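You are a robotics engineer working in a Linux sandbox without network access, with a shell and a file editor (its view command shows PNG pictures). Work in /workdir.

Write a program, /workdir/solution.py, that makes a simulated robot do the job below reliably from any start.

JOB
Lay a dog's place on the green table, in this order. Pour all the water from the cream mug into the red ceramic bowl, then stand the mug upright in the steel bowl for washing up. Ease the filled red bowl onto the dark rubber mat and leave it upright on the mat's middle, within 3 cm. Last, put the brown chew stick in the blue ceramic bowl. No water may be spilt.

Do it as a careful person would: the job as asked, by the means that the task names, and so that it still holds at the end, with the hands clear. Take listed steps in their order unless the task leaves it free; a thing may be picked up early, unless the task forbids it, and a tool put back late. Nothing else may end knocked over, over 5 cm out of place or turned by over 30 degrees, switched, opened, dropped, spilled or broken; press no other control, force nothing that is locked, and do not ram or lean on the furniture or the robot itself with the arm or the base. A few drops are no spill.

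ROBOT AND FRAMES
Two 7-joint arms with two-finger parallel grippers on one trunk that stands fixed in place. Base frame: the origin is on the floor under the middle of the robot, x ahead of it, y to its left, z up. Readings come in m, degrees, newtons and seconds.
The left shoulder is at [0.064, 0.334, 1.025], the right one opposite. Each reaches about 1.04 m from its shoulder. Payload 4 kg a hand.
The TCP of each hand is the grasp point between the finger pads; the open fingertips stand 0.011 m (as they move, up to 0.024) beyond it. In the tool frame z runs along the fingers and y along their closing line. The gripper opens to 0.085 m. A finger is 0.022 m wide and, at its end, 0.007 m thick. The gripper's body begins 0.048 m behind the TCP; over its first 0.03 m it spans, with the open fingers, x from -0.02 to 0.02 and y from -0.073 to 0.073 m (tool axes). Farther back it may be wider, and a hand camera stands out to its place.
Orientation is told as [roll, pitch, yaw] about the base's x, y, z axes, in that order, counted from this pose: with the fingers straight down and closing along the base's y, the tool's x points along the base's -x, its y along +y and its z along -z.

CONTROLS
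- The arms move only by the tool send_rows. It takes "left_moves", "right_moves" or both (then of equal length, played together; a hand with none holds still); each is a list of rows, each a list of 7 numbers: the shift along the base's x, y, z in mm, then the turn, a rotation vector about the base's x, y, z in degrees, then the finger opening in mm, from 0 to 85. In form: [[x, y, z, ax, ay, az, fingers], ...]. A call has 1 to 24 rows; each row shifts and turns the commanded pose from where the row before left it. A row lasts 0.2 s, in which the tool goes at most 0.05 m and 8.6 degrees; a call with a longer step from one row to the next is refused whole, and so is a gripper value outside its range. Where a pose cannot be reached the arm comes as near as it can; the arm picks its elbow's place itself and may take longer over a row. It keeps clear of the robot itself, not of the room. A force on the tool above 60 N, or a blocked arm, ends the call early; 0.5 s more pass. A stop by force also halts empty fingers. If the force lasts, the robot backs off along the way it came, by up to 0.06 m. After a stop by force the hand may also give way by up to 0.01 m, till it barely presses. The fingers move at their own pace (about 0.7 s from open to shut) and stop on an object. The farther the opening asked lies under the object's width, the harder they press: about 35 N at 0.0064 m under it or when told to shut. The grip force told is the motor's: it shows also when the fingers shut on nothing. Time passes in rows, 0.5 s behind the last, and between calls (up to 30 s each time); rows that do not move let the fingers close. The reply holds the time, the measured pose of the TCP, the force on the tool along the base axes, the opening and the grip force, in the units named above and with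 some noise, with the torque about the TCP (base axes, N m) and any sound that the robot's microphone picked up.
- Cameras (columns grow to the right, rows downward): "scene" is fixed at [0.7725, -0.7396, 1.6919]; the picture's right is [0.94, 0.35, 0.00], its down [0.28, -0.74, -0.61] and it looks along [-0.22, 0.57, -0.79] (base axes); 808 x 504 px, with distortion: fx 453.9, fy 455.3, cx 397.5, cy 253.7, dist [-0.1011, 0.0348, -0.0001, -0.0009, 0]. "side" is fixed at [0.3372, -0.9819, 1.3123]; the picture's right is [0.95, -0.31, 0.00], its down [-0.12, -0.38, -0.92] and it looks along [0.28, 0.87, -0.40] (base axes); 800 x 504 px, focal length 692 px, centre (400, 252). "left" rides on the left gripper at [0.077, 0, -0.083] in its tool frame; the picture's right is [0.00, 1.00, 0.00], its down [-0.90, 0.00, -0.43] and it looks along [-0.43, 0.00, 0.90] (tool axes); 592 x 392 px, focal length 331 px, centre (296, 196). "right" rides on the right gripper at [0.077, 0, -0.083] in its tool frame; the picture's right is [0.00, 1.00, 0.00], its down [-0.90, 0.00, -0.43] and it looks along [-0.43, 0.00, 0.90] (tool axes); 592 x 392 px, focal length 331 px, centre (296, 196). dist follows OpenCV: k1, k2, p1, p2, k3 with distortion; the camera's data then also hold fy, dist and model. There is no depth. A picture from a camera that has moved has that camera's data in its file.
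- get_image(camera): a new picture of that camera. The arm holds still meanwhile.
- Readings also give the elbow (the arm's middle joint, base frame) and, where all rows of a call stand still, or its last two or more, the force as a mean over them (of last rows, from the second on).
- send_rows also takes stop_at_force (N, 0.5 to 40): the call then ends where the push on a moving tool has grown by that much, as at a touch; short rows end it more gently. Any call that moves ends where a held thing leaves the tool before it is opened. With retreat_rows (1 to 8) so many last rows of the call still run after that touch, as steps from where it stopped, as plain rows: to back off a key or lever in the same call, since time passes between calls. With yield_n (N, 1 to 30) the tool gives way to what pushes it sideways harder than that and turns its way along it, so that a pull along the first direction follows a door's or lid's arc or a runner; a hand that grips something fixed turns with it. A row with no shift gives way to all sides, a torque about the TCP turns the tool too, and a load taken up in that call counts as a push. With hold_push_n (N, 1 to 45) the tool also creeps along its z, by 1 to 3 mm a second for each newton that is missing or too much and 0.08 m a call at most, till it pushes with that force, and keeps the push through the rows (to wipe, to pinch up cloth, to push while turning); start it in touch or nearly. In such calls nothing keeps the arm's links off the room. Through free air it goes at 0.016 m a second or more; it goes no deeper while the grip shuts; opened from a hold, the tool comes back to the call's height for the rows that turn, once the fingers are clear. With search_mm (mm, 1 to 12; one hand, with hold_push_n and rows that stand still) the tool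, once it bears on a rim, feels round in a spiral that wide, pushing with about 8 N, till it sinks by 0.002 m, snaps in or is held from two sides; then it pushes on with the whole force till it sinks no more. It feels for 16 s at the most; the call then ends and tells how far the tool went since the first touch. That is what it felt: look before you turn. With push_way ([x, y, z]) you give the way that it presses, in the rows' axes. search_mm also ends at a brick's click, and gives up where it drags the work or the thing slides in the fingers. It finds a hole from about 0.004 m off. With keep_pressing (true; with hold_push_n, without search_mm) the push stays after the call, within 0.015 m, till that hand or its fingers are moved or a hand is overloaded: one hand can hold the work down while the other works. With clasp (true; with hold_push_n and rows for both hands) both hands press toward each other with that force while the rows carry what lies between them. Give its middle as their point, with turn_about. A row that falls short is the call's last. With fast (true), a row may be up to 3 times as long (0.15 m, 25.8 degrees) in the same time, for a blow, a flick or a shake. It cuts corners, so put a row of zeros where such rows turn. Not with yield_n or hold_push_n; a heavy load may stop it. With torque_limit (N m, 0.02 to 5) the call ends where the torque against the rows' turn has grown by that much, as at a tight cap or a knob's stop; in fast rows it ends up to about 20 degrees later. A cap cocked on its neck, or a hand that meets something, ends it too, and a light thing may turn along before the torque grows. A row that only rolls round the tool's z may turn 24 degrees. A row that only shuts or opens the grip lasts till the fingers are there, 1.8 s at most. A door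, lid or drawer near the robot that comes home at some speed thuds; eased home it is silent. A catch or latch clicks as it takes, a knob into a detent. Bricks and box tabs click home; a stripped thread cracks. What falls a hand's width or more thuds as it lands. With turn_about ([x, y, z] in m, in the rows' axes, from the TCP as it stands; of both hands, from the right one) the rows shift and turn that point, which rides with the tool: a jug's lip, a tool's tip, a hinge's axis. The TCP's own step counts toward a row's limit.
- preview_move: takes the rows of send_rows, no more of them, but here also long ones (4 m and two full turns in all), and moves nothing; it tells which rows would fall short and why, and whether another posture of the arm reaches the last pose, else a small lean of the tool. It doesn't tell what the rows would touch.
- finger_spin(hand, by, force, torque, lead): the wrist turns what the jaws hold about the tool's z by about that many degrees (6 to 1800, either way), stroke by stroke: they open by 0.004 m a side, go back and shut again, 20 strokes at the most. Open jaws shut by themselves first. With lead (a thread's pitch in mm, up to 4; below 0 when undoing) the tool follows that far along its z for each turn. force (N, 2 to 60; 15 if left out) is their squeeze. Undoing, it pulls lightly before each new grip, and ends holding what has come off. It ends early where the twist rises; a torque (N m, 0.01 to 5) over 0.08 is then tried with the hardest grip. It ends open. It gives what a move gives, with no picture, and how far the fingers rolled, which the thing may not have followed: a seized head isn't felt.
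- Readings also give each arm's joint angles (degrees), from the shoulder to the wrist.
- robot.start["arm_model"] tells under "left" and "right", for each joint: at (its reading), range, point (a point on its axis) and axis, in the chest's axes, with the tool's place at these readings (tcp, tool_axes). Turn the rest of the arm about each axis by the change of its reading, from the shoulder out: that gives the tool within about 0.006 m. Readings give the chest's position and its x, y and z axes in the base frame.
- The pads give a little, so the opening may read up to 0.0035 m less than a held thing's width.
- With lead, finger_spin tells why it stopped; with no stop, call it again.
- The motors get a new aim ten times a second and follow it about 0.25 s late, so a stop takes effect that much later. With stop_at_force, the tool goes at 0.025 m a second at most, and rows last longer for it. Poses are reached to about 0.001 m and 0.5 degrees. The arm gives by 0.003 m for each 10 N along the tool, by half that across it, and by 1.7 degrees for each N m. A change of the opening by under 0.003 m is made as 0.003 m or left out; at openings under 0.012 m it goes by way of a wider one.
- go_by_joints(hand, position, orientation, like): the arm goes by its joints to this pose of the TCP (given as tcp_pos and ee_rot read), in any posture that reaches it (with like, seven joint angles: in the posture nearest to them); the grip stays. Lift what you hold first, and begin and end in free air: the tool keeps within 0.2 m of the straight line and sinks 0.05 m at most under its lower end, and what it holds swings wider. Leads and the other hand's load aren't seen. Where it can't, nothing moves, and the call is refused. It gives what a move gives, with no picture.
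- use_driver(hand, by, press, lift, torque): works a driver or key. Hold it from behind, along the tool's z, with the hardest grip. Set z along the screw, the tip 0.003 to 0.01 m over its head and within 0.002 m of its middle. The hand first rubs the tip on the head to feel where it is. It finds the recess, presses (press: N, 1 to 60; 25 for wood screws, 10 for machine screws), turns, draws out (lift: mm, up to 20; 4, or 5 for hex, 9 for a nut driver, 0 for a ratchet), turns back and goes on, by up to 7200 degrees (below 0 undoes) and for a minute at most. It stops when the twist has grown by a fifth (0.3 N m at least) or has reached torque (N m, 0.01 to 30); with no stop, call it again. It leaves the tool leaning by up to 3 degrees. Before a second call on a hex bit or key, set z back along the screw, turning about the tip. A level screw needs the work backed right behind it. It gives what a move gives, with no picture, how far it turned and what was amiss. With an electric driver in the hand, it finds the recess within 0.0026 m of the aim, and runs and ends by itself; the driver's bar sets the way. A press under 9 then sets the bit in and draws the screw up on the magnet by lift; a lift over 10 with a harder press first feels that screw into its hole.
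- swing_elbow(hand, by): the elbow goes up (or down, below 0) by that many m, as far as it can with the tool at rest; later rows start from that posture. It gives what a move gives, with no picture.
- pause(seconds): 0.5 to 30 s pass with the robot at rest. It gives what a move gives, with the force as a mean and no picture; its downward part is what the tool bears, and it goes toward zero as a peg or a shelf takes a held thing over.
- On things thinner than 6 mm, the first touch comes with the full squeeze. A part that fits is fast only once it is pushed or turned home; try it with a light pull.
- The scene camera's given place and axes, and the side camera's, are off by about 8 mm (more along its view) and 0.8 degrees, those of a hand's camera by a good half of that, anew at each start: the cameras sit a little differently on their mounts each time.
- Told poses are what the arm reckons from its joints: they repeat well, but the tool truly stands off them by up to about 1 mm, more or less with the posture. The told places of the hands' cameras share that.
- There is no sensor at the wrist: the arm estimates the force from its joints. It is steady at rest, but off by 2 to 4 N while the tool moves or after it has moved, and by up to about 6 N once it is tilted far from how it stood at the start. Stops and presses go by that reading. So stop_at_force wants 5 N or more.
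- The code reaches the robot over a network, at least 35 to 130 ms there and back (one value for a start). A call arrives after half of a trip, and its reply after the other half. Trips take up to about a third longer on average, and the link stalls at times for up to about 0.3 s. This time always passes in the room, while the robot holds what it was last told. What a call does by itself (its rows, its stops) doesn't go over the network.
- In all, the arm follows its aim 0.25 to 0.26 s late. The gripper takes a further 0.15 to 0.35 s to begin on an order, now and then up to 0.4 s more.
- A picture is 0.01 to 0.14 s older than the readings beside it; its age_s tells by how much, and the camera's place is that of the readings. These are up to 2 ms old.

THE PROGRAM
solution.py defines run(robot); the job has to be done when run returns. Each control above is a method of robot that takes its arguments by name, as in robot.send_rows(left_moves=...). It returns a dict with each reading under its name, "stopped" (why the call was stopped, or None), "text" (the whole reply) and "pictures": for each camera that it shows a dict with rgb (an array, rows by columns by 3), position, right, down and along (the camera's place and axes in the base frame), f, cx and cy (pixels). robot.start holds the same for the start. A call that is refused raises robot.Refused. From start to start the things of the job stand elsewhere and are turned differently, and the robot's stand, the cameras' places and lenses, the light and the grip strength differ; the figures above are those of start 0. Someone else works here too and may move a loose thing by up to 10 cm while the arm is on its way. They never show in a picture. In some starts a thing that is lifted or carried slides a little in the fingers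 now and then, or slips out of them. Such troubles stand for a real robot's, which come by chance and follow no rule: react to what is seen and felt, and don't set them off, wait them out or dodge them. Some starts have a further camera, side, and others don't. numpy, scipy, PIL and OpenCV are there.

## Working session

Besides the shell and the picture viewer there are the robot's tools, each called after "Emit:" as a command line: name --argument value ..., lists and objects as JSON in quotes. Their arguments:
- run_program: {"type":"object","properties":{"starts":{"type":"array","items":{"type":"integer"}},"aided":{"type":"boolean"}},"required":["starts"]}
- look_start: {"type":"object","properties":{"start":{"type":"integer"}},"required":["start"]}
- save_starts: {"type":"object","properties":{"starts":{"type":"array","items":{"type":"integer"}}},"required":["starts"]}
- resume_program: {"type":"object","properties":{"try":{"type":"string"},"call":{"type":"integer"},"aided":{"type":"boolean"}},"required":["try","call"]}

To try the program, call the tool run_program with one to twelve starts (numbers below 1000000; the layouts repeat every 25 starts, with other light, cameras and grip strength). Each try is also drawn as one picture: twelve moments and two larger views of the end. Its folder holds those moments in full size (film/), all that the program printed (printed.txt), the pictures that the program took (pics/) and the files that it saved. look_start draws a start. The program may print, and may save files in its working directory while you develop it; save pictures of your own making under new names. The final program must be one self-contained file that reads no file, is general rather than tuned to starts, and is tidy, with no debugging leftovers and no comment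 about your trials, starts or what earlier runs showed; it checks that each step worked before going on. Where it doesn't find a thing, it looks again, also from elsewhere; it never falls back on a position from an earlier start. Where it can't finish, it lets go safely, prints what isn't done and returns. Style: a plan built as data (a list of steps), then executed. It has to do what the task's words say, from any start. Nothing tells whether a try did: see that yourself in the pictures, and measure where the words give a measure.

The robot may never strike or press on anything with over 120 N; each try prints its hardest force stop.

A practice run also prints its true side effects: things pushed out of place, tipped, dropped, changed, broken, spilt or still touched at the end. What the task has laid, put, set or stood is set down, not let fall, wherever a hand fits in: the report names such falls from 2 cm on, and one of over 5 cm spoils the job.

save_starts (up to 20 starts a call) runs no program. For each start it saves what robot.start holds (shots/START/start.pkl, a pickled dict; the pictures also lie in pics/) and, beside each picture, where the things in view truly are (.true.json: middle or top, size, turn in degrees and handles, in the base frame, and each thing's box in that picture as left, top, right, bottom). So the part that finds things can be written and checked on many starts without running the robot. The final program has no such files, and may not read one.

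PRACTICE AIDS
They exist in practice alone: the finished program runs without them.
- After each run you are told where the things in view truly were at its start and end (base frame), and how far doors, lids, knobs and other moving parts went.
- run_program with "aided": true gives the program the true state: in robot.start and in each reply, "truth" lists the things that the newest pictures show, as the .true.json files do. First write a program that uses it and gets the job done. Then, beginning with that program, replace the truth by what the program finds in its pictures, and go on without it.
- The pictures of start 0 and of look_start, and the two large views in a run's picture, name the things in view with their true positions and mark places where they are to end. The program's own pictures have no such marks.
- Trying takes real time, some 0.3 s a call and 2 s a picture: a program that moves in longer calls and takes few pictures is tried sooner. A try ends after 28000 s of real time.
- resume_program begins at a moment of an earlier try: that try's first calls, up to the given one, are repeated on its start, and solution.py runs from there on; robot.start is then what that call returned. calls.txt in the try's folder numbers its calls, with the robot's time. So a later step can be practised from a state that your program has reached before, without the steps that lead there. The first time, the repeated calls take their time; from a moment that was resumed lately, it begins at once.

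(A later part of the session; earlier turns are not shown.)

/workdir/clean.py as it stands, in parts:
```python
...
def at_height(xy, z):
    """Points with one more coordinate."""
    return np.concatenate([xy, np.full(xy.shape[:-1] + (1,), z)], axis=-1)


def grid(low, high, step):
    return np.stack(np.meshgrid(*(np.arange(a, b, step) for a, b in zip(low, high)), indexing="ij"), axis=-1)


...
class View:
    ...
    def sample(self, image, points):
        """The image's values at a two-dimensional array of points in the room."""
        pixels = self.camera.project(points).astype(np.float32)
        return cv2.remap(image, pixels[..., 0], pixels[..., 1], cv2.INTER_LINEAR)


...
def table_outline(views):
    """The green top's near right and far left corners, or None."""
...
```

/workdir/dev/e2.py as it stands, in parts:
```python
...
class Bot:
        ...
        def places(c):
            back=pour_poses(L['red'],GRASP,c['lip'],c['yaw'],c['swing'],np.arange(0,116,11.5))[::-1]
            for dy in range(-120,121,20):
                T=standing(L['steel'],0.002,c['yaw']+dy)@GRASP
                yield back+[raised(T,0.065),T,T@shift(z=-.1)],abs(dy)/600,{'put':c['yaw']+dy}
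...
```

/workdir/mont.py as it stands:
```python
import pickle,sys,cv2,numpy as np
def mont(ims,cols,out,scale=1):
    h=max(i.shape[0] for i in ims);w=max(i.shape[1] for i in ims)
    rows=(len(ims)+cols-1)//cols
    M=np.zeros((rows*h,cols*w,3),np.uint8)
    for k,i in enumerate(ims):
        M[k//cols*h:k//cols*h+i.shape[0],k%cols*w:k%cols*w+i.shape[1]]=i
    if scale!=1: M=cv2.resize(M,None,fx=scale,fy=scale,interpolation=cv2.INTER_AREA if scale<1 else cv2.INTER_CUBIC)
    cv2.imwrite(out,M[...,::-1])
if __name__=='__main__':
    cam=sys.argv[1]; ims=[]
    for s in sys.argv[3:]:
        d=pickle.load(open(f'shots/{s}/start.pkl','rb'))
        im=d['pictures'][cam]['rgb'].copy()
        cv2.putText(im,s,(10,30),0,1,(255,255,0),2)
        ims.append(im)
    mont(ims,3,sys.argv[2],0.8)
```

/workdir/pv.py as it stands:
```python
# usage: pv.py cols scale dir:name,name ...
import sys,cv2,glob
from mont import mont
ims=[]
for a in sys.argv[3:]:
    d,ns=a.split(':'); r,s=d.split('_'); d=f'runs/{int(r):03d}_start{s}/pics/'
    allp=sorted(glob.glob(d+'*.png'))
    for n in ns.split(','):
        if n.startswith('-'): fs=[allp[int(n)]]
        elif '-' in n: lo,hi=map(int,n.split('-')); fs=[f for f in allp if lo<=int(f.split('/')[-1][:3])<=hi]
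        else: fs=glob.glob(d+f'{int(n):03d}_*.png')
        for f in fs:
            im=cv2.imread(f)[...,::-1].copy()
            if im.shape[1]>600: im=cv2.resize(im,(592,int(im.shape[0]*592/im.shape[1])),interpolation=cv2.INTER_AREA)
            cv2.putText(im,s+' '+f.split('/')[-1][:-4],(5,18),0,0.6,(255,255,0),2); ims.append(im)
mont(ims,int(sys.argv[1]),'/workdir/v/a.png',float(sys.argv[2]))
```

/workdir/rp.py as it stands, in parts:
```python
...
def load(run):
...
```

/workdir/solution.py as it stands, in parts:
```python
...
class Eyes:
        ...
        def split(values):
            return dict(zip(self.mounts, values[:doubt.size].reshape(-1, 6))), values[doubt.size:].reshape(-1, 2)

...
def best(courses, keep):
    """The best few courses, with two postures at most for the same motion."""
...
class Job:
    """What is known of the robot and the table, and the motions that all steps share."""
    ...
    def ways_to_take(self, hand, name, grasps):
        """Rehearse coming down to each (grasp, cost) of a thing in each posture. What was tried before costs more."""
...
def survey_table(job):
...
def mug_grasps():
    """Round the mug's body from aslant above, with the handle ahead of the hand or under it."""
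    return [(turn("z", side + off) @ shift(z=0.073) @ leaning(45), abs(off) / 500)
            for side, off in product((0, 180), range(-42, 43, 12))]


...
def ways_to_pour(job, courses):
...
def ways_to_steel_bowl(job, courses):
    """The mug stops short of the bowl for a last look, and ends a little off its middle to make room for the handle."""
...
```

```bash
cd /workdir && sed -n 900,1250p solution.py
```

```text
    return [replace(course, joints=posture, pose=steps[-1], ease=margin, cost=course.cost + cost,
                    choices={**course.choices, **choices})
            for (course, steps, cost, choices), posture, margin in zip(trials, joints, comfort) if margin > 0]


# ---------------------------------------------------------------- the robot

class Rig:
    """The robot's controls, in terms of poses."""
    ROW_TIME = 0.2

    def __init__(self, robot):
        self.robot, self.state = robot, dict(robot.start)
        self.arms = {hand: Arm(robot.start, hand) for hand in HANDS}
        self.asked = dict.fromkeys(HANDS, OPEN)

    def call(self, control, **arguments):
        try:
            reply = getattr(self.robot, control)(**arguments)
        except self.robot.Refused as refusal:
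            raise Setback(f"{control} was refused: {refusal}") from refusal
        self.state.update(reply)
        return reply

    def pose(self, hand):
        pose = shift(*self.state[f"{hand}_tcp_pos"])
        pose[:3, :3] = Rotation.from_euler("xyz", self.state[f"{hand}_ee_rot"], degrees=True).as_matrix()
        return pose @ turn("y", 180)

    def joints(self, hand):
        return np.radians(self.state[f"{hand}_joint angles"])

    def width(self, hand):
        return self.state[f"{hand}_opening"]

    def upward_force(self, hand):
        return self.state[f"{hand}_wrist_force"][2]

    def balls(self, hand):
        """Balls round the arm and its hand, as they stand."""
        _, points, _ = self.arms[hand].frames(self.joints(hand)[None])
        balls = hand_balls(self.width(hand))
        links = np.r_[link_points(points)[0], [[*points[0, 0, :2], z] for z in (0.8, 0.9)]]
        return np.r_[np.c_[carry_points(self.pose(hand), balls[:, :3]), balls[:, 3]], at_height(links, 0.06)]

    def send(self, hand, rows, touch=None):
        arguments = {f"{hand}_moves": at_height(rows, self.asked[hand] * 1000).tolist()}
        if touch:
            arguments["stop_at_force"] = touch
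        return self.call("send_rows", **arguments)["stopped"]

    def move(self, hand, poses, speed=0.2, turn_speed=35.0, touch=None):
        """Go through the poses, starting and stopping softly. With touch (N), tell whether a touch ended it."""
        path = Path([self.pose(hand), *poses])
        durations = path.durations(speed * self.ROW_TIME, turn_speed * self.ROW_TIME)
        calls = int(np.ceil(durations.sum() / 21))
        share = durations.sum() / calls
        count = int(np.ceil(share)) + 3
        pace = np.minimum(4, np.minimum(np.arange(1, count + 1), np.arange(count, 0, -1)))
        for call in range(calls):
            goals = path.at((call + np.cumsum(pace) / pace.sum()) * share, durations)
            rows = Path([self.pose(hand), *goals])
            stopped = self.send(hand, np.c_[rows.shifts * 1000, np.degrees(rows.turns)], touch)
            if stopped and touch:
                return True
            if stopped:
                raise Setback(stopped)
            if differ(self.pose(hand), goals[-1], 0.008, 3.0):
                raise Setback(f"the {hand} hand fell short of its goal")
        return False

    def grip(self, hand, opening):
        if opening != self.asked[hand]:
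            self.asked[hand] = opening
            self.send(hand, np.zeros((1, 6)))

    def repose(self, hand, pose, joints):
        """Go by the joints to a pose in free air, in the given posture; tell whether there was a way."""
        if np.abs(joints - self.joints(hand)).max() < 0.05:
            return True
        angles = Rotation.from_matrix((pose @ turn("y", 180))[:3, :3]).as_euler("xyz", degrees=True)
        try:
            reply = self.call("go_by_joints", hand=hand, position=pose[:3, 3].tolist(), orientation=angles.tolist(),
                              like=np.degrees(joints).tolist())
        except Setback:
            return False
        if reply["stopped"]:
            raise Setback(reply["stopped"])
        return True


# ---------------------------------------------------------------- handling things

@dataclass(frozen=True)
class Handling:
    """How a thing is taken and carried."""
    opening: float      # of the fingers on their way to the thing
    grip: float         # the opening asked for in the grip
    widths: tuple       # the least and the most that the opening reads in a good grip
    slack: tuple        # the slide and the tilt in the fingers that call for a new grip
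    speed: float
    turn_speed: float
    balls: np.ndarray


HANDLING = {
    "mug": Handling(OPEN, 0.0, (0.072, 0.083), (0.012, 18.0), 0.09, 22.0,
                    at_height(np.r_[ring(0.034, 0.005, 12), ring(0.034, 0.089, 12)], 0.005)),
    "red bowl": Handling(0.030, 0.0, (0.002, 0.012), (0.009, 12.0), 0.05, 12.0,
                         at_height(np.r_[ring(0.070, 0.040, 24), ring(0.047, 0.005, 16)], 0.005)),
    # The stick is brittle, so the fingers do not shut on it with their full force.
    "stick": Handling(0.032, 0.011, (0.0125, 0.024), (0.020, 25.0), 0.12, 30.0,
                      np.array([(x, 0, 0.008, 0.008) for x in np.linspace(-0.052, 0.052, 7)])),
}
STANDOFF = 0.10         # from a grasp back along the fingers
JUST_CLEAR = 0.017      # height of a thing that is carried low
OVER_BOWLS = 0.063      # height of a thing that is carried over the bowls
GUARD_FORCE, TOUCH_FORCE = 8.0, 6.0
LEG_TIME = 3.0          # seconds of carrying between two looks at the load


@dataclass
class Hold:
    """A thing in a hand, with the tool's pose in the thing's frame: as it was taken, and now."""
    name: str
    hand: str
    first_grasp: np.ndarray
    grasp: np.ndarray

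    @property
    def spoilt(self):
        """Whether the thing has slid or tipped too far in the fingers. A turn about its own axis does no harm."""
        slide, tilt = HANDLING[self.name].slack
        before, now = ((np.hypot(*grasp[:2, 3]), grasp[2, 3]) for grasp in (self.first_grasp, self.grasp))
        return distance(before, now) > slide or tilt_of(self.first_grasp @ np.linalg.inv(self.grasp)) > tilt


def other(hand):
    return HANDS[1 - HANDS.index(hand)]


def choose(courses, purpose):
    if not courses:
        raise Setback(f"no way was found to {purpose}")
    return best(courses, 1)[0]


def level(pose, height):
    """The upright pose over the same spot, at a height above the table."""
    return standing(pose[:2, 3], height, yaw_of(pose))


class Job:
    """What is known of the robot and the table, and the motions that all steps share."""

    def __init__(self, robot):
        self.rig, self.eyes = Rig(robot), Eyes(robot.start)
        self.hold = None
        self.surveyed = self.poured = False
        self.set_down, self.tried = set(), []
        self.eyes.see_table([self.view(camera, picture) for camera, picture in robot.start["pictures"].items()])

    # Looking

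    def view(self, camera, picture):
        view = self.eyes.view(camera, picture)
        for hand in HANDS:
            view.hide(self.rig.balls(hand))
        return view

    def look(self, camera):
        return self.view(camera, self.rig.call("get_image", camera=camera)["pictures"][camera])

    def watch(self, name, planned, view):
        """Tell whether the view, or else a fixed camera, shows a thing; it must be near its planned pose."""
        for camera in (None, *self.eyes.fixed_cameras):
            view = self.look(camera) if camera else view
            if self.hold:
                view.clear = view.without(carry_points(self.held_pose(), SHAPES[self.hold.name].hull(0.004)))
            if self.eyes.follow(name, view):
                if differ(planned, self.eyes.pose(name), 0.010, 10.0):
                    raise Moved(f"the {name} has been moved")
                return True
        return False

    def survey(self, lookouts):
        """Look down on the table from each hand's lookouts; return the names of the things that were not found."""
        views = [self.look(camera) for camera in self.eyes.fixed_cameras]
        for hand, spots in lookouts.items():
            for ahead, aside, yaw in spots:
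                if self.go_near(hand, standing(self.eyes.table.mean(axis=0) + [ahead, aside], 0.39, yaw) @ leaning(25)):
                    views.append(self.look(hand))
            self.park(hand)
        return self.eyes.survey(views)

    # Rehearsing

    def room(self, hand, ignored=None):
        tubes = []
        for name in sorted(set(self.eyes.places) - {ignored, "mat", self.hold and self.hold.name}):
            pose = self.eyes.pose(name)
            if name == "stick":
                parts = [(x, -1.0, 0.011) for x in np.linspace(-0.052, 0.052, 7)]
            elif name == "mug":
                parts = [(0.0, -1.0, MUG.radius), (HANDLE_REACH - 0.012, -1.0, 0.014)]
            else:
                parts = [(0.0, VESSELS[name].radius - 0.018, VESSELS[name].radius)]
            tubes += [(*(pose @ [x, 0, 0, 1])[:2], inner, outer, pose[2, 3] + SHAPES[name].height)
                      for x, inner, outer in parts]
        mast = [(0.0, 0.0, z, 0.06) for z in np.arange(0.8, 1.8, 0.1)]
        return Room(self.eyes.table, self.eyes.clutter, tubes, np.r_[mast, self.rig.balls(other(hand))])

    def here(self, hand):
        grasp = self.hold.grasp if self.hold else np.eye(4)
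        return [Course(self.rig.arms[hand], self.rig.joints(hand), self.rig.pose(hand), grasp)]

    def ways_up(self, course):
        """Ways from a low pose to the free air, away from the wall, where the arm may change its posture."""
        x, _, z = course.pose[:3, 3]
        back = min(0.0, self.eyes.table[1, 0] - 0.30 - x)
        for height, outward in product((1.09, 1.16), (0.0, 0.08)):
            away = course.pose[:2, 3] - course.arm.shoulder[:2]
            aside = outward * away / np.linalg.norm(away) if back == 0 else (back, 0.0)
            rise = max(height - z, 0.0)
            steps = shift(z=min(rise, 0.06)), shift(*aside, rise)
            poses = [course.arm.drawn_in(step @ course.pose) for step in steps]
            yield poses, outward / 4, {"way up": poses}

    def ways_to_take(self, hand, name, grasps):
        """Rehearse coming down to each (grasp, cost) of a thing in each posture. What was tried before costs more."""
        arm, thing = self.rig.arms[hand], self.eyes.pose(name)
        tried = [pose for *what, pose in self.tried if what == [name, hand]]
        grasps = [(grasp, cost + 0.15 * sum(not differ(thing @ grasp, pose, 0.2, 15.0) for pose in tried))
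                  for grasp, cost in grasps if distance((thing @ grasp @ WRIST)[:3], arm.shoulder) < FULL_REACH]
        grasps = sorted(grasps, key=lambda option: option[1])[:60]
        entries = [thing @ grasp @ shift(z=-STANDOFF) for grasp, _ in grasps]
        courses = [Course(arm, joints, entry, grasp, cost=cost, choices={"entry": (entry, joints)})
                   for (grasp, cost), entry, postures in zip(grasps, entries, arm.postures(entries) if entries else [])
                   for joints in postures]
        ways_in, entered = extend(courses, self.room(hand), hand_balls(OPEN), self.ways_up), {}
        for course in sorted(ways_in, key=lambda way: way.ease - way.cost):
            entry, joints = course["entry"]
            entered[joints.tobytes()] = replace(course, pose=entry, joints=joints,
                                                choices={**course.choices, "posture": course.joints})
        return extend(list(entered.values()), self.room(hand, name), hand_balls(HANDLING[name].opening),
                      lambda course: [([thing @ course.grasp], 0.0, {})])

    def carry(self, courses, name, options):
        """Rehearse each (poses of the thing, cost, choices) of options(course) with the thing in the hand."""
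        def tool_options(course):
            return [(np.array(poses) @ course.grasp, cost, choices) for poses, cost, choices in options(course)]

        handling = HANDLING[name]
        return courses and extend(courses, self.room(courses[0].arm.hand, name), hand_balls(np.mean(handling.widths)),
                                  tool_options, handling.balls)

    def leave(self, courses, name, lift):
        """Rehearse lowering the thing until it rests `lift` above the table, and drawing back from it."""
        def options(course):
            goal = level(course.thing, lift) @ course.grasp
            return [([goal, goal @ shift(z=-STANDOFF)], 0.0, {})]

        return courses and extend(best(courses, 60), self.room(courses[0].arm.hand, name),
                                  hand_balls(HANDLING[name].opening), options)

    # Moving the empty hands

    def go_near(self, hand, pose):
        """Go to a pose in free air, or as near as the arm comes without stretching; tell whether there was a way."""
        arm = self.rig.arms[hand]
        pose, joints = arm.drawn_in(pose), np.radians([[0, 15, 0, 80, 0, 70, 0]])
        for _ in range(30):
            joints, _ = arm.step(joints, pose[None])
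        return self.rig.repose(hand, pose, joints[0])

    def park(self, hand):
        """Rise into the free air and wait at the hand's own side."""
        x, _, z = self.rig.pose(hand)[:3, 3]
        if z < 1.08 or x > self.eyes.table[1, 0] - 0.28:
            here = self.here(hand)
            ways = best(extend(here, self.room(hand), hand_balls(self.rig.width(hand)), self.ways_up), 1)
            self.rig.move(hand, ways[0]["way up"] if ways else next(self.ways_up(here[0]))[0], 0.15)
        self.go_near(hand, shift(0.30, 1.55 * self.rig.arms[hand].shoulder[1], 1.22) @ leaning(10))
        self.rig.grip(hand, OPEN)

    def clear_hands(self):
        """Put down what is held and take both hands out of the way."""
        if self.hold:
            self.put_down()
        for hand in sorted(HANDS, key=lambda hand: self.rig.pose(hand)[2, 3]):
            self.park(hand)

    # Taking, carrying and setting down

    def take(self, name, grasps, onward):
        """Take a thing, unless it is held, with the hand, grasp and posture that suit onward(courses) best."""
        if self.hold:
            return
        courses = [course for hand in HANDS for course in onward(best(self.ways_to_take(hand, name, grasps), 40))]
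        for course in best(courses, 8):
            if self.rig.repose(course.arm.hand, course["way up"][-1], course["posture"]):
                break
        else:
            raise Setback(f"no way was found to take the {name} to where it belongs")
        rig, hand, handling, planned = self.rig, course.arm.hand, HANDLING[name], self.eyes.pose(name)
        self.set_down.discard(name)
        self.tried.append((name, hand, planned @ course.grasp))
        rig.move(hand, [course["way up"][0], course["entry"][0]])
        try:
            rig.grip(hand, handling.opening)
            self.watch(name, planned, self.look(hand))
            for standoff in (0.065, 0.04, 0.02, 0.0):
                if rig.move(hand, [self.eyes.pose(name) @ course.grasp @ shift(z=-standoff)], 0.04, touch=GUARD_FORCE):
                    raise Setback(f"the hand touched something on its way to the {name}")
                if not self.watch(name, planned, self.look(hand)) and not self.eyes.lift(name, planned[:2, 3]):
                    raise Setback(f"no camera shows the {name} before the hand")
            rig.grip(hand, handling.grip)
            if not handling.widths[0] < rig.width(hand) < handling.widths[1]:
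                rig.grip(hand, handling.opening)
                raise Setback(f"the fingers missed the {name}")
        except Setback:
            rig.move(hand, [course["entry"][0]], 0.06)
            raise
        grasp = np.linalg.inv(self.eyes.pose(name)) @ rig.pose(hand)
        self.hold = Hold(name, hand, grasp, grasp)
        self.eyes.forget(name)
        self.bring([raised(self.held_pose(), JUST_CLEAR)], speed=0.015)

    def held_pose(self):
        return self.rig.pose(self.hold.hand) @ np.linalg.inv(self.hold.grasp)

    def still_held(self):
        return self.rig.width(self.hold.hand) > HANDLING[self.hold.name].widths[0]

    def look_at_load(self):
        """See that the thing is still in the fingers, and how it lies in them."""
        hold = self.hold
        if not self.still_held():
            raise Setback(f"the {hold.name} has slipped out of the fingers")
        view, shape, tool = self.look(hold.hand), SHAPES[hold.name], self.rig.pose(hold.hand)
        edges, pivot = [(shape.colour, at_height(shape.top, shape.height), at_height(shape.normals, 0.0))], 0.10
        if hold.name == "mug" and self.poured:
            edges.append(("light", ring(0.035, MUG.floor, 24), -ring(1.0, count=24)))
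        elif hold.name == "mug":
            pivot = 0.02    # only the mug's dark floor shows how it has pivoted, and the water hides that
        fits = (fit_grasp(view, edges, pivot, tool, hold.grasp, reach) for reach in (0.005, 0.012, 0.024))
        grasp, share = max(fits, key=lambda fit: fit[1])
        if share > 0.55 and differ(grasp, hold.grasp, 0.003, 3.0):
            hold.grasp = grasp
        return view
```

```bash
cd /workdir && sed -n 1250,1580p solution.py
```

```text
    def bring(self, poses, target=None, speed=None, turn_speed=None):
        """Carry the held thing through the poses, with a look at it after each leg.

        On the way to a target, the grip has to stay good and the target in its place; tell whether it was last seen.
        """
        hold, handling = self.hold, HANDLING[self.hold.name]
        pace = speed or handling.speed, turn_speed or handling.turn_speed
        planned = target and self.eyes.pose(target)
        path = Path([self.held_pose(), *poses])
        durations = path.durations(*pace)
        legs, seen = int(np.ceil(durations.sum() / LEG_TIME)), False
        for times in np.linspace(0, durations.sum(), 16 * legs + 1)[1:].reshape(legs, 16):
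            self.rig.move(hold.hand, path.at(times, durations) @ hold.grasp, *pace)
            view = self.look_at_load()
            if target and hold.spoilt:
                raise Setback(f"the {hold.name} is sliding out of the fingers")
            seen = target and self.watch(target, planned, view)
        return seen

    def travel(self, route, target=None):
        """Carry the held thing from stop to stop; tell at which of them the target was seen."""
        return [self.bring([stop], target) for index, stop in enumerate(route, 1)
                if index == len(route) or differ(self.held_pose(), stop, 0.004, 4.0)]

    def lower(self, lift):
        """Lower the held thing until it bears on something; tell whether it then rests `lift` above the table."""
        hold, goal = self.hold, level(self.held_pose(), lift)
        stops = [(raised(goal, 0.010), 0.025)] * bool(self.held_pose()[2, 3] > goal[2, 3] + 0.015)
        for pose, speed in (*stops, (raised(goal, -0.004), 0.008)):
            if self.rig.move(hold.hand, [pose @ hold.grasp], speed, 10.0, TOUCH_FORCE):
                break
        if not self.still_held():
            raise Setback(f"the {hold.name} has slipped out of the fingers")
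        if self.held_pose()[2, 3] < goal[2, 3] + 0.015:
            self.set_down.add(hold.name)
        return hold.name in self.set_down

    def let_go(self):
        """Open the fingers and draw back along them."""
        hold, pose = self.hold, self.held_pose()
        self.eyes.places[hold.name] = np.r_[pose[:2, 3], yaw_of(pose)]
        self.hold, self.surveyed = None, False
        self.rig.grip(hold.hand, HANDLING[hold.name].opening)
        self.rig.move(hold.hand, [self.rig.pose(hold.hand) @ shift(z=-STANDOFF)], 0.06)

    def set_home(self):
        """Set the held thing down on the support that it is over."""
        if not self.lower(HOMES[self.hold.name].lift):
            raise Setback(f"the {self.hold.name} met something on its way down")
        self.let_go()

    def way_to_free_spot(self):
        """The route of the held thing to a free spot nearby; it is empty if the thing is at one, or none is reached."""
        hold, start = self.hold, self.held_pose()
        room, spots = self.room(hold.hand), grid(start[:2, 3] - 0.24, start[:2, 3] + 0.25, 0.03).reshape(-1, 2)
        gaps = room.free_floor(spots) - HANDLE_REACH

        def options(_):
            for (spot, gap), height in product(zip(spots[gaps > 0], gaps[gaps > 0]), (JUST_CLEAR, OVER_BOWLS)):
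                route = [level(start, height), standing(spot, height, yaw_of(start))]
                length = distance(spot, start[:2, 3]) + abs(TABLE_Z + height - start[2, 3])
                yield route, 3 * length + 8 * max(0.04 - gap, 0), {"route": route}

        if start[2, 3] < TABLE_Z + JUST_CLEAR + 0.005 or room.free_floor(start[:2, 3]) > HANDLE_REACH + 0.005:
            return []
        courses = best(self.leave(self.carry(self.here(hold.hand), hold.name, options), hold.name, 0.0), 1)
        return courses[0]["route"] if courses else []

    def put_down(self):
        """Set the held thing down where it can be taken anew."""
        if self.still_held():
            self.travel(self.way_to_free_spot())
            self.lower(0.0)
        self.let_go()


# ---------------------------------------------------------------- the steps

# Rounds of lookouts (ahead, aside, yaw), counted from the table's middle. Differing yaws show how a camera is mounted.
LOOKOUTS = ({"right": ((-0.04, -0.22, -25), (-0.04, -0.16, 45)), "left": ((-0.04, 0.05, 25), (-0.04, -0.08, -45))},
            {"right": ((-0.14, -0.02, 0), (0.0, -0.32, 0)), "left": ((-0.12, -0.20, -20), (0.0, 0.0, 0))},
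            {"right": ((-0.16, -0.36, -30), (-0.05, 0.0, 60)), "left": ((-0.05, 0.25, 0), (-0.16, 0.10, -60))})


def survey_table(job):
    job.clear_hands()
    for lookouts in LOOKOUTS:
        if not (missing := job.survey(lookouts)):
            job.surveyed = True
            return
    raise Impossible("nowhere to be seen: " + ", ".join(missing))


def miss_from_home(job, name, points=((0.0, 0.0, 0.0),)):
    """How far points of a thing that has been set down lie from the middle of its support."""
    support = HOMES[name].support
    if name not in job.set_down or not {name, support} <= job.eyes.places.keys():
        return np.inf
    return max(distance(point[:2], job.eyes.places[support][:2]) for point in carry_points(job.eyes.pose(name), points))


# The mug

DRY_TILTS, LAST_TILT = (0, 28, 54), 112
POUR_RATE = 20.0        # degrees a second; the mug tips in one sweep, since a trickle runs back along its wall


def mug_grasps():
    """Round the mug's body from aslant above, with the handle ahead of the hand or under it."""
    return [(turn("z", side + off) @ shift(z=0.073) @ leaning(45), abs(off) / 500)
            for side, off in product((0, 180), range(-42, 43, 12))]


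def pour_poses(bowl, lip, yaw, swing, tilts):
    """Poses of the mug as it tips over its lip, which stays near the bowl's middle.

    lip is counted from the handle. The mug may swing round as it tips, so that the wrist mainly rolls.
    """
    poses = []
    for tilt in tilts:
        way = yaw + lip + swing * tilt
        height = OVER_BOWLS + max(MUG.height * np.cos(np.radians(tilt)), 0.014)
        poses.append(standing(bowl[:2] - 0.016 * heading(way), height, way) @ turn("y", tilt)
                     @ shift(-MUG.radius, 0, -MUG.height) @ turn("z", -lip))
    return poses


def ways_to_pour(job, courses):
    bowl, tilts = job.eyes.places["red bowl"], np.linspace(0, LAST_TILT, 11)

    def options(course):
        start, facing = course.thing, bearing(course.grasp[:2, 2])
        for side, turned, swing in product((-1, 1), range(-140, 141, 20), (0.0, 0.7)):
            pour = (facing + 50 * side, yaw_of(start) + turned, swing * side)
            if abs(wrap(pour[0])) > 55:
                yield [level(start, OVER_BOWLS), *pour_poses(bowl, *pour, tilts)], abs(turned) / 700, {"pour": pour}

    def back(course):
        return [(pour_poses(bowl, *course["pour"], tilts[::-1]), 0.0, {})]

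    return job.carry(best(job.carry(courses, "mug", options), 40), "mug", back)


def ways_to_steel_bowl(job, courses):
    """The mug stops short of the bowl for a last look, and ends a little off its middle to make room for the handle."""
    def options(course):
        start = course.thing
        for turned in range(-150, 151, 15):
            yaw = yaw_of(start) + turned
            over = standing(job.eyes.places["steel bowl"][:2] - 0.005 * heading(yaw), OVER_BOWLS, yaw)
            short = shift(*(-0.07 * heading(bearing((over @ course.grasp)[:2, 2])))) @ over
            route = [level(start, OVER_BOWLS), short, over]
            yield route, abs(turned) / 900, {"route": route}

    return job.leave(job.carry(courses, "mug", options), "mug", HOMES["mug"].lift)


def pour_water(job):
    def onward(courses):
        return ways_to_steel_bowl(job, ways_to_pour(job, courses))

    def poses(first, last):
        return pour_poses(bowl, *pour, np.linspace(first, last, 2 + int(abs(last - first) / 5)))

    job.take("mug", mug_grasps(), onward)
    courses = ways_to_pour(job, job.here(job.hold.hand))
    pour = choose(ways_to_steel_bowl(job, courses) or courses, "pour with this grasp")["pour"]
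    bowl = job.eyes.places["red bowl"].copy()
    seen = job.travel([level(job.held_pose(), OVER_BOWLS), poses(0, 0)[0]], "red bowl")[-1:]
    try:
        seen += [job.bring(poses(first, last), "red bowl") for first, last in zip(DRY_TILTS, DRY_TILTS[1:])]
        if not any(seen):
            raise Setback("no camera shows the red bowl under the mug")
        job.rig.move(job.hold.hand, np.array(poses(DRY_TILTS[-1], LAST_TILT)) @ job.hold.grasp,
                     turn_speed=POUR_RATE * np.hypot(1, pour[2]))
        job.rig.call("pause", seconds=2.5)
    finally:
        if job.still_held():
            job.bring(poses(tilt_of(job.held_pose()), 0), speed=0.15, turn_speed=30.0)
    job.poured = not mug_shows_water(job.look_at_load(), job.held_pose())


def stand_mug(job):
    job.take("mug", mug_grasps(), lambda courses: ways_to_steel_bowl(job, courses))
    course = choose(ways_to_steel_bowl(job, job.here(job.hold.hand)), "reach the steel bowl with this grasp")
    if not any(job.travel(course["route"], "steel bowl")[-2:]):
        raise Setback("no camera shows the steel bowl before the mug")
    job.set_home()


# The red bowl

def bowl_grasps():
    """A pinch of the rim, leaning like the bowl's wall."""
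    return [(turn("z", way) @ shift(-0.0725, 0, 0.046) @ leaning(16.5) @ turn("z", side), 0.0)
            for way, side in product(range(0, 360, 20), (-90, 90))]


def ways_to_mat(job, courses):
    """The bowl goes just clear of the table, round what is in its way, and over it only if it has to."""
    mat = job.eyes.places["mat"][:2]

    def options(course):
        start, yaw = course.thing[:2, 3], yaw_of(course.thing)
        across = heading(bearing(mat - start) + 90)
        for bend, height, turned in product((0, -0.05, 0.05, -0.1, 0.1), (JUST_CLEAR, OVER_BOWLS), (0, -30, 30)):
            spots = start, (start + mat) / 2 + bend * across, mat
            route = [standing(spot, height, yaw + part * turned) for spot, part in zip(spots, (0, 0.5, 1))]
            yield route, 2 * abs(bend) + 12 * (height - JUST_CLEAR) + abs(turned) / 400, {"route": route}

    return job.leave(job.carry(courses, "red bowl", options), "red bowl", HOMES["red bowl"].lift)


def ease_bowl(job):
    """In short legs, since a bowl that has slid down onto the table would shove the mat along."""
    job.take("red bowl", bowl_grasps(), lambda courses: ways_to_mat(job, courses))
    hand = job.hold.hand
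    course = choose(ways_to_mat(job, job.here(hand)), "reach the mat with this grasp")
    forces = [job.rig.upward_force(hand)]
    for stop in Path([job.held_pose(), *course["route"]]).steps(0.022, 6.0):
        try:
            job.bring([stop], "mat")
        except Moved as moved:
            raise Setback(f"{moved}, perhaps by the red bowl") from moved
        forces.append(job.rig.upward_force(hand))
        if forces[-1] > np.median(forces[:-1]) + 3.5:
            raise Setback("the red bowl no longer hangs free")
    job.set_home()


# The stick

STICK_ENDS = [(side * STICK_SIZE[0] / 2, 0.0, 0.0) for side in (-1, 1)]


def stick_grasps():
    """Across the stick, with the finger tips just above the table; a lean along the stick is preferred to a roll."""
    tips = np.array([(x, side * (width / 2 + 0.005), reach) for x, side in product((-0.009, 0.009), (-1, 1))
                     for width, reach in ((HANDLING["stick"].opening, 0.022), (STICK_SIZE[1], 0.0235))])
    grasps = []
    for way, along, lean, roll in product((0, 180), (0, -0.02), (0, 15, 30, 42, 54), range(-32, 33, 8)):
        grasp = turn("z", way) @ shift(along, 0, STICK_SIZE[2] / 2) @ turn("x", roll) @ leaning(lean)
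        back = (0.002 - carry_points(grasp, tips)[:, 2].min()) / -grasp[2, 2]
        grasps.append((grasp @ shift(z=-back), abs(roll) / 40 + lean / 400 + abs(along) * 3))
    return grasps


def ways_to_blue_bowl(job, courses):
    def options(course):
        for turned in range(-120, 121, 15):
            route = [level(course.thing, OVER_BOWLS),
                     standing(job.eyes.places["blue bowl"], OVER_BOWLS, yaw_of(course.thing) + turned)]
            yield route, abs(turned) / 900, {"route": route}

    return job.leave(job.carry(courses, "stick", options), "stick", HOMES["stick"].lift)


def put_stick(job):
    job.take("stick", stick_grasps(), lambda courses: ways_to_blue_bowl(job, courses))
    course = choose(ways_to_blue_bowl(job, job.here(job.hold.hand)), "reach the blue bowl with this grasp")
    if not job.travel(course["route"], "blue bowl")[-1]:
        raise Setback("no camera shows the blue bowl under the stick")
    job.set_home()


# ---------------------------------------------------------------- the plan

@dataclass(frozen=True)
class Step:
    """An action, the check that it has worked, and how often it may be tried."""
    name: str
    action: Callable[[Job], None]
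    done: Callable[[Job], bool]
    tries: int = 7


PLAN = [
    Step("look over the table with the hands clear", survey_table,
         done=lambda job: job.surveyed, tries=35),
    Step("pour the water into the red bowl", pour_water,
         done=lambda job: job.poured),
    Step("stand the mug in the steel bowl", stand_mug,
         done=lambda job: miss_from_home(job, "mug") < 0.022),
    Step("ease the red bowl onto the mat", ease_bowl,
         done=lambda job: miss_from_home(job, "red bowl") < 0.018),
    Step("put the stick in the blue bowl", put_stick,
         done=lambda job: miss_from_home(job, "stick", STICK_ENDS) < BOWL.radius),
]


def execute(plan, job):
    """Keep doing the first step whose check fails. Letting go of a thing, or a setback, calls for a new look."""
    tries = Counter()
    while step := next((step for step in plan if not step.done(job)), None):
        tries[step] += 1
        if tries[step] > step.tries:
            raise Impossible(f"tried {step.tries} times to {step.name}")
        print(step.name)
        try:
            step.action(job)
        except Setback as setback:
            print(f"  setback: {setback}")
            if not (job.hold and isinstance(setback, Moved)):
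                job.surveyed = False


def let_go_safely(job):
    for _ in range(3):
        try:
            return job.clear_hands()
        except Setback as setback:
            print(f"  setback: {setback}")


def run(robot):
    job = Job(robot)
    try:
        execute(PLAN, job)
        print("the dog's place is laid")
    except Exception as reason:     # whatever stops the job, nothing may be left in the hands
        let_go_safely(job)
        print(f"giving up: {reason}")
        print("not done: " + "; ".join(step.name for step in PLAN[1:] if not step.done(job)))
```

```bash
cd /workdir && sed -n 1,36p runs/029_start20920/calls.txt; cat replay.py | head -60; cat runs/029_start20920/pics/009_right.json; ls shots | tr '\n' ' '
```

```text
1 6.0 s go_by_joints
2 12.4 s go_by_joints
3 12.4 s get_image
4 12.6 s get_image
5 18.4 s go_by_joints
6 18.4 s get_image
7 22.8 s go_by_joints
8 22.9 s get_image
9 25.7 s go_by_joints
10 30.9 s go_by_joints
11 31.0 s get_image
12 35.2 s go_by_joints
13 35.3 s get_image
14 38.4 s go_by_joints
15 46.8 s go_by_joints
16 46.9 s get_image
17 47.0 s get_image
18 52.7 s go_by_joints
19 52.8 s get_image
20 57.1 s go_by_joints
21 57.2 s get_image
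22 60.0 s go_by_joints
23 66.0 s go_by_joints
24 66.0 s get_image
25 70.2 s go_by_joints
26 70.3 s get_image
27 73.4 s go_by_joints
28 84.2 s go_by_joints
29 86.6 s send_rows
30 86.7 s get_image
31 89.1 s send_rows
32 89.2 s get_image
33 91.3 s send_rows
34 91.4 s get_image
35 93.3 s send_rows
36 93.4 s get_image
from rp import *
m=mod()
for tag in sys.argv[1:]:
    L=load(tag); worst=[0]
    class F(Fake):
        def __getattr__(s,name):
            g=Fake.__getattr__(s,name)
            def f(**kw):
                r=g(**kw); k=L[s.i][1]
                for key in ('left_moves','right_moves'):
                    if key in kw:
                        a,b=np.array(kw[key]),np.array(k[key])
                        worst[0]=max(worst[0],np.abs(a-b).max() if a.shape==b.shape else 99)
                return r
            return f
    f=F(L); m.print=lambda *a: None if not a[0].startswith(('giv','the dog','not')) else print(*a)
    try: m.run(f)
    except End as e: print(e)
    print(tag,f.i,len(L)-1,'worst row diff',worst[0])
{"position": [0.6368, -0.0809, 1.2978], "right": [-0.4189, -0.908, 0.0035], "down": [-0.9079, 0.419, 0.0115], "along": [-0.0119, 0.0016, -0.9999], "f": 331.3, "cx": 296.0, "cy": 196.0, "age_s": 0.035}0 1 10 11 12 13 14 15 16 17 18 19 2 3 4 5 6 7 8 9 
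```

Emit:
save_starts --starts '[20920]'

```text
shots/20920: start.pkl, pics/000_scene.true.json, pics/000_right.true.json, pics/000_left.true.json, pics/000_side.true.json
```

```bash
cd /workdir && cat > rp2.py <<'EOF'
# offline replay of the first surveys of a clean run from its pictures
import sys,glob,json,pickle,cv2,numpy as np,importlib.util
def mod(path='/workdir/solution.py'):
    sp=importlib.util.spec_from_file_location('sol',path); m=importlib.util.module_from_spec(sp); sys.modules['sol']=m; sp.loader.exec_module(m); return m
class End(BaseException): pass
class Fake:
    class Refused(Exception): pass
    def __init__(s,run,start):
        s.start=pickle.load(open(f'shots/{start}/start.pkl','rb'))
        s.pics=[f for f in sorted(glob.glob(f'runs/{run}_start{start}/pics/*.png')) if not f.split('/')[-1].startswith('000')]
    def go_by_joints(s,hand,position,orientation,like):
        print('  gbj',hand,np.round(position,3),np.round(like))
        return {f'{hand}_tcp_pos':position,f'{hand}_ee_rot':orientation,f'{hand}_joint angles':like,'stopped':None}
    def get_image(s,camera):
        f=s.pics.pop(0); assert camera in f,(camera,f)
        p=json.load(open(f[:-4]+'.json')); p['rgb']=cv2.imread(f)[...,::-1].copy()
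        return {'pictures':{camera:p},'stopped':None}
    def send_rows(s,**k): raise End()
if __name__=='__main__':
    m=mod(); f=Fake(*sys.argv[1:3]); job=m.Job(f)
    print(json.load(open(f'shots/{sys.argv[2]}/pics/000_scene.true.json')))
    for k in range(2):
        m.survey_table(job)
        print({n:np.round(p,3).tolist() for n,p in job.eyes.places.items()},job.eyes.table)
        for hand in m.HANDS:
            a=job.ways_to_take(hand,'mug',m.mug_grasps())
            b=m.ways_to_pour(job,m.best(a,40)); c=m.ways_to_steel_bowl(job,b)
            print(hand,len(a),len(b),len(c),[(round(x.ease,2),round(x.cost,2)) for x in m.best(c,5)])
        cv2.imwrite(f'v/clut{k}.png',cv2.resize((np.clip(job.eyes.clutter.gaps,0,0.1)*2550).astype(np.uint8),None,fx=4,fy=4))
EOF
python3 rp2.py 029 20920
```

```text
{'time_s': 0.0, 'things': [{'name': 'mug', 'centre': [0.457, -0.168, 0.847], 'size': [0.116, 0.078, 0.095], 'yaw': 103.0, 'tilt': 0, 'foot_top_z': [0.799, 0.894], 'handles': [[0.445, -0.115, 0.855]], 'box': [373, 179, 416, 231]}, {'name': 'dog bowl', 'centre': [0.616, -0.146, 0.822], 'size': [0.15, 0.15, 0.046], 'yaw': -176.0, 'tilt': 0, 'foot_top_z': [0.799, 0.845], 'box': [304, 219, 376, 275]}, {'name': 'dog bowl', 'centre': [0.728, 0.136, 0.824], 'size': [0.16, 0.16, 0.049], 'yaw': 81.0, 'tilt': 0, 'foot_top_z': [0.799, 0.848], 'box': [313, 324, 410, 409]}, {'name': 'counter mat', 'centre': [0.508, 0.088, 0.801], 'size': [0.26, 0.19, 0.002], 'yaw': -85.0, 'tilt': 0, 'foot_top_z': [0.8, 0.802], 'box': [369, 249, 524, 377]}, {'name': 'chew stick', 'centre': [0.79, -0.198, 0.807], 'size': [0.12, 0.016, 0.016], 'yaw': 178.0, 'tilt': 0, 'foot_top_z': [0.799, 0.815], 'box': [229, 256, 286, 286]}, {'name': 'dog bowl', 'centre': [0.839, -0.073, 0.822], 'size': [0.15, 0.15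, 0.046], 'yaw': -89.0, 'tilt': 0, 'foot_top_z': [0.799, 0.845], 'box': [214, 279, 296, 348]}, {'name': 'coat mask pail handle', 'centre': [0.593, 0.315, 0.937], 'handles': [[0.601, 0.295, 0.961]], 'moves': 'turns', 'axis': [0.93, 0.37, 0.0], 'pivot': [0.579, 0.35, 0.895], 'now': 42.3, 'shut_open': [-100.0, 100.0], 'box': [475, 340, 539, 449]}]}
  gbj left [0.3   0.518 1.22 ] [-23.  -6.  19.  81.  -5.  98.  41.]
  gbj right [ 0.3   -0.519  1.22 ] [-23.  -6.  19.  81.  -5.  98.  41.]
  gbj right [ 0.605 -0.067  1.19 ] [ 37.  33.  -0.  39.  22.  95. -57.]
  gbj right [ 0.605 -0.007  1.19 ] [ 20.  30. -15.  47.   2.  80.  13.]
  gbj right [ 0.3   -0.519  1.22 ] [-23.  -6.  19.  81.  -5.  98.  41.]
  gbj left [0.605 0.203 1.19 ] [ 24.  21.   2.  59.  18.  83. -47.]
  gbj left [0.605 0.073 1.19 ] [ 13.  25. -14.  54.  -3.  78.  21.]
  gbj left [0.3   0.518 1.22 ] [-23.  -6.  19.  81.  -5.  98.  41.]
{'steel bowl': [0.728, 0.136, 0.0], 'blue bowl': [0.837, -0.073, 0.0], 'mat': [0.507, 0.09, 94.583], 'red bowl': [0.614, -0.145, 0.0], 'mug': [0.457, -0.185, 102.0], 'stick': [0.787, -0.199, -2.006]} [[ 0.347 -0.298]
 [ 0.973  0.598]]
right 0 0 0 []
left 18 0 0 []
  gbj right [ 0.614 -0.075  1.19 ] [ 36.  34.   0.  38.  21.  95. -56.]
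  gbj right [ 0.62 -0.01  1.19] [ 20.  32. -15.  43.   2.  82.  14.]
  gbj right [ 0.3   -0.519  1.22 ] [-23.  -6.  19.  81.  -5.  98.  41.]
  gbj left [0.62 0.2  1.19] [ 24.  24.   2.  55.  17.  84. -46.]
  gbj left [0.62 0.07 1.19] [ 13.  28. -14.  50.  -2.  80.  21.]
  gbj left [0.3   0.518 1.22 ] [-23.  -6.  19.  81.  -5.  98.  41.]
{'steel bowl': [0.728, 0.136, 0.0], 'blue bowl': [0.837, -0.074, 0.0], 'mat': [0.507, 0.09, 94.318], 'red bowl': [0.614, -0.145, 0.0], 'mug': [0.457, -0.185, 102.0], 'stick': [0.787, -0.199, -2.42]} [[ 0.357 -0.283]
 [ 0.953  0.578]]
right 76 37 60 [(np.float64(0.8), 0.09), (np.float64(0.79), 0.09), (np.float64(0.8), 0.09), (np.float64(0.79), 0.09), (np.float64(0.8), 0.1)]
left 75 40 58 [(np.float64(0.89), 0.01), (np.float64(0.89), 0.03), (np.float64(0.89), 0.03), (np.float64(0.89), 0.04), (np.float64(0.89), 0.04)]
```

```bash
cd /workdir && python3 - <<'EOF'
import cv2,numpy as np
a,b=cv2.imread('v/clut0.png'),cv2.imread('v/clut1.png')
h=max(a.shape[0],b.shape[0])
pad=lambda x: cv2.copyMakeBorder(x[::-1,::-1],0,h-x.shape[0],5,5,cv2.BORDER_CONSTANT,value=(0,0,255))
cv2.imwrite('v/b.png',np.hstack([pad(a),pad(b)]))
EOF
python3 pv.py 3 0.9 29_20920:5,6,9,11,16,18
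```

```text
(no output)
```

View /workdir/v/b.png

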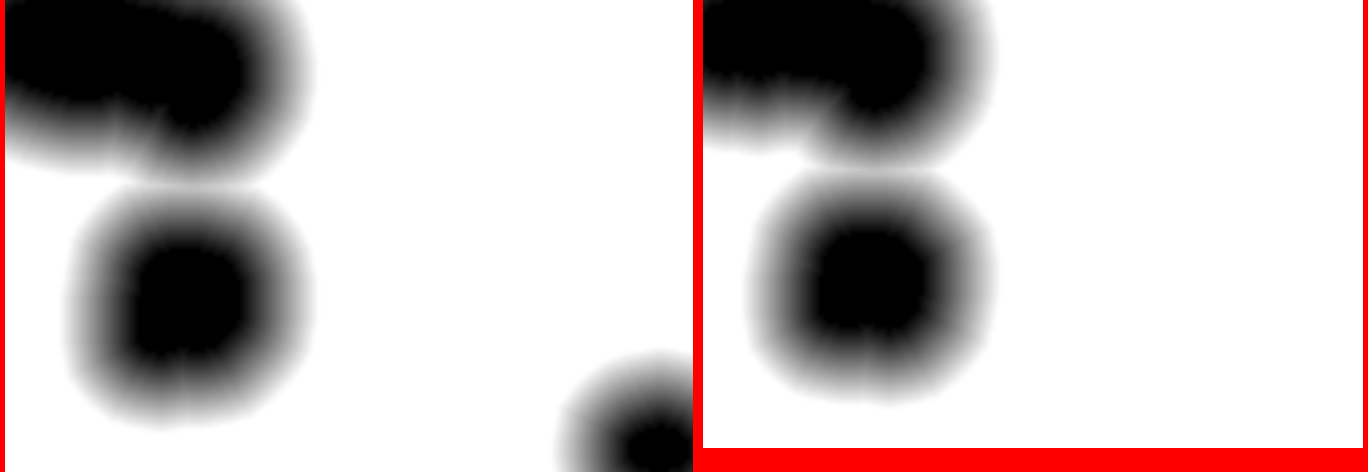

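View /workdir/v/a.png

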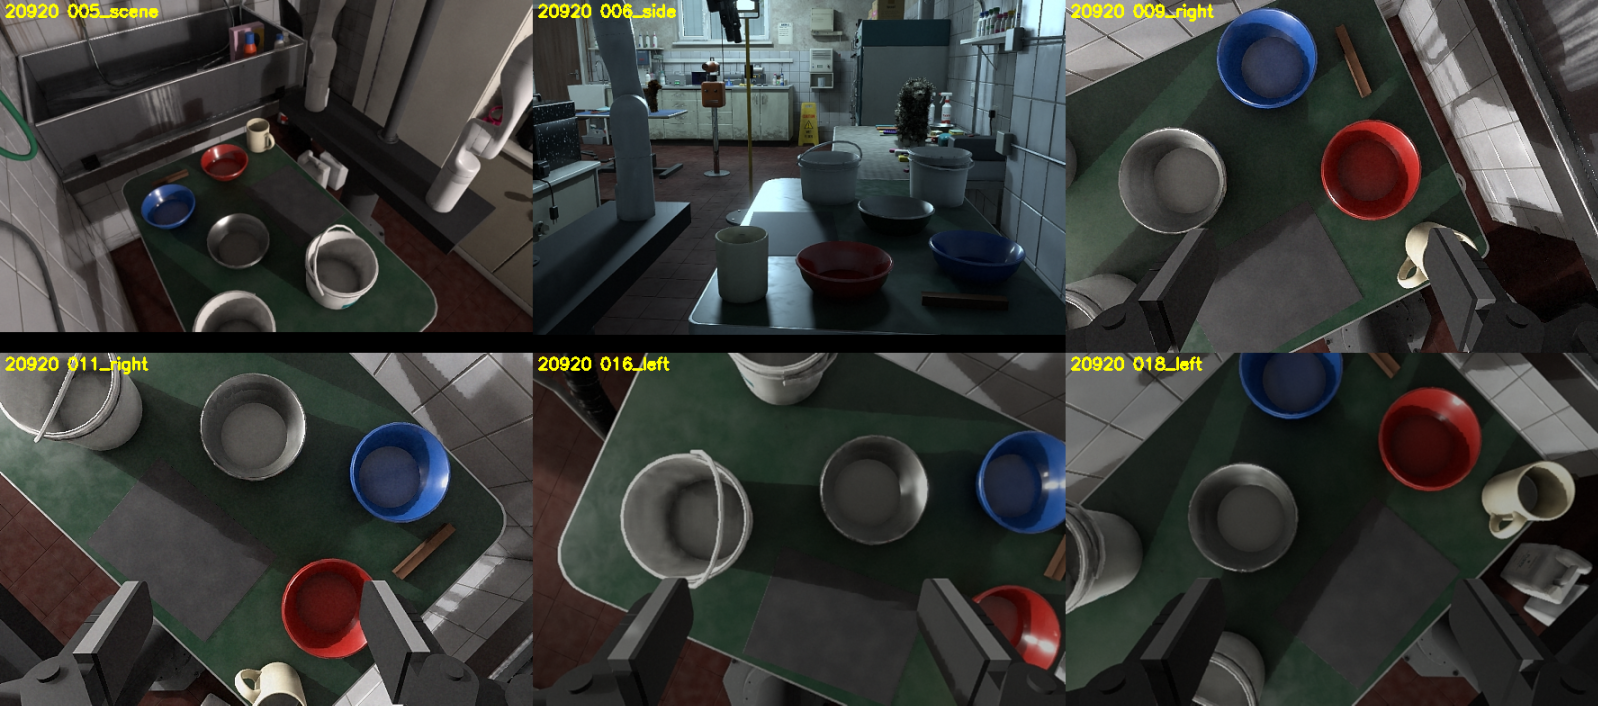

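```bash
cd /workdir && cat > topv.py <<'EOF'
from rp2 import *
from mont import mont
m=mod(); f=Fake(*sys.argv[1:3]); job=m.Job(f)
keep=[]
orig=job.eyes.survey
def sv(views):
    keep.append(views); print('before',job.eyes.table.ravel()); r=orig(views); print('after',job.eyes.table.ravel(), 'recomputed',m.table_outline(views).ravel()); return r
job.eyes.survey=sv
m.survey_table(job)
plane=m.at_height(m.grid((0.25,-0.4),(1.05,0.7),0.002),m.TABLE_Z)
ims=[]
for v in keep[0]:
    im=v.sample(v.rgb,plane); g=v.sample(v.colours['green']*v.clear,plane)
    im=np.clip(255*(im/255)**0.7,0,255); im[...,1]=np.where(g>0.6,np.minimum(im[...,1]+60,255),im[...,1])
    im=im.astype(np.uint8)
    (a,b),(c,d)=((job.eyes.table-(0.25,-0.4))/0.002).astype(int)
    cv2.rectangle(im,(b,a),(d,c),(255,255,0),1)
    ims.append(np.ascontiguousarray(im[::-1,::-1]))
    print(v.camera.name,np.round(v.camera.mount,4))
mont(ims,3,'v/b.png',1.0)
EOF
python3 topv.py 029 20920 | grep -v gbj
```

```text
before [ 0.352 -0.298  0.938  0.603]
after [ 0.347 -0.298  0.973  0.598] recomputed [ 0.357 -0.283  0.953  0.573]
scene [-0.0061  0.0011 -0.0025 -0.0108  0.0109  0.0047]
side [ 0.0017  0.0019 -0.001  -0.0032  0.0032  0.0007]
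right [ 0.0038  0.0002 -0.0045  0.0059  0.0046  0.0066]
right [ 0.0038  0.0002 -0.0045  0.0059  0.0046  0.0066]
left [-0.0001  0.0026  0.0048 -0.0036  0.0027  0.0011]
left [-0.0001  0.0026  0.0048 -0.0036  0.0027  0.0011]
```

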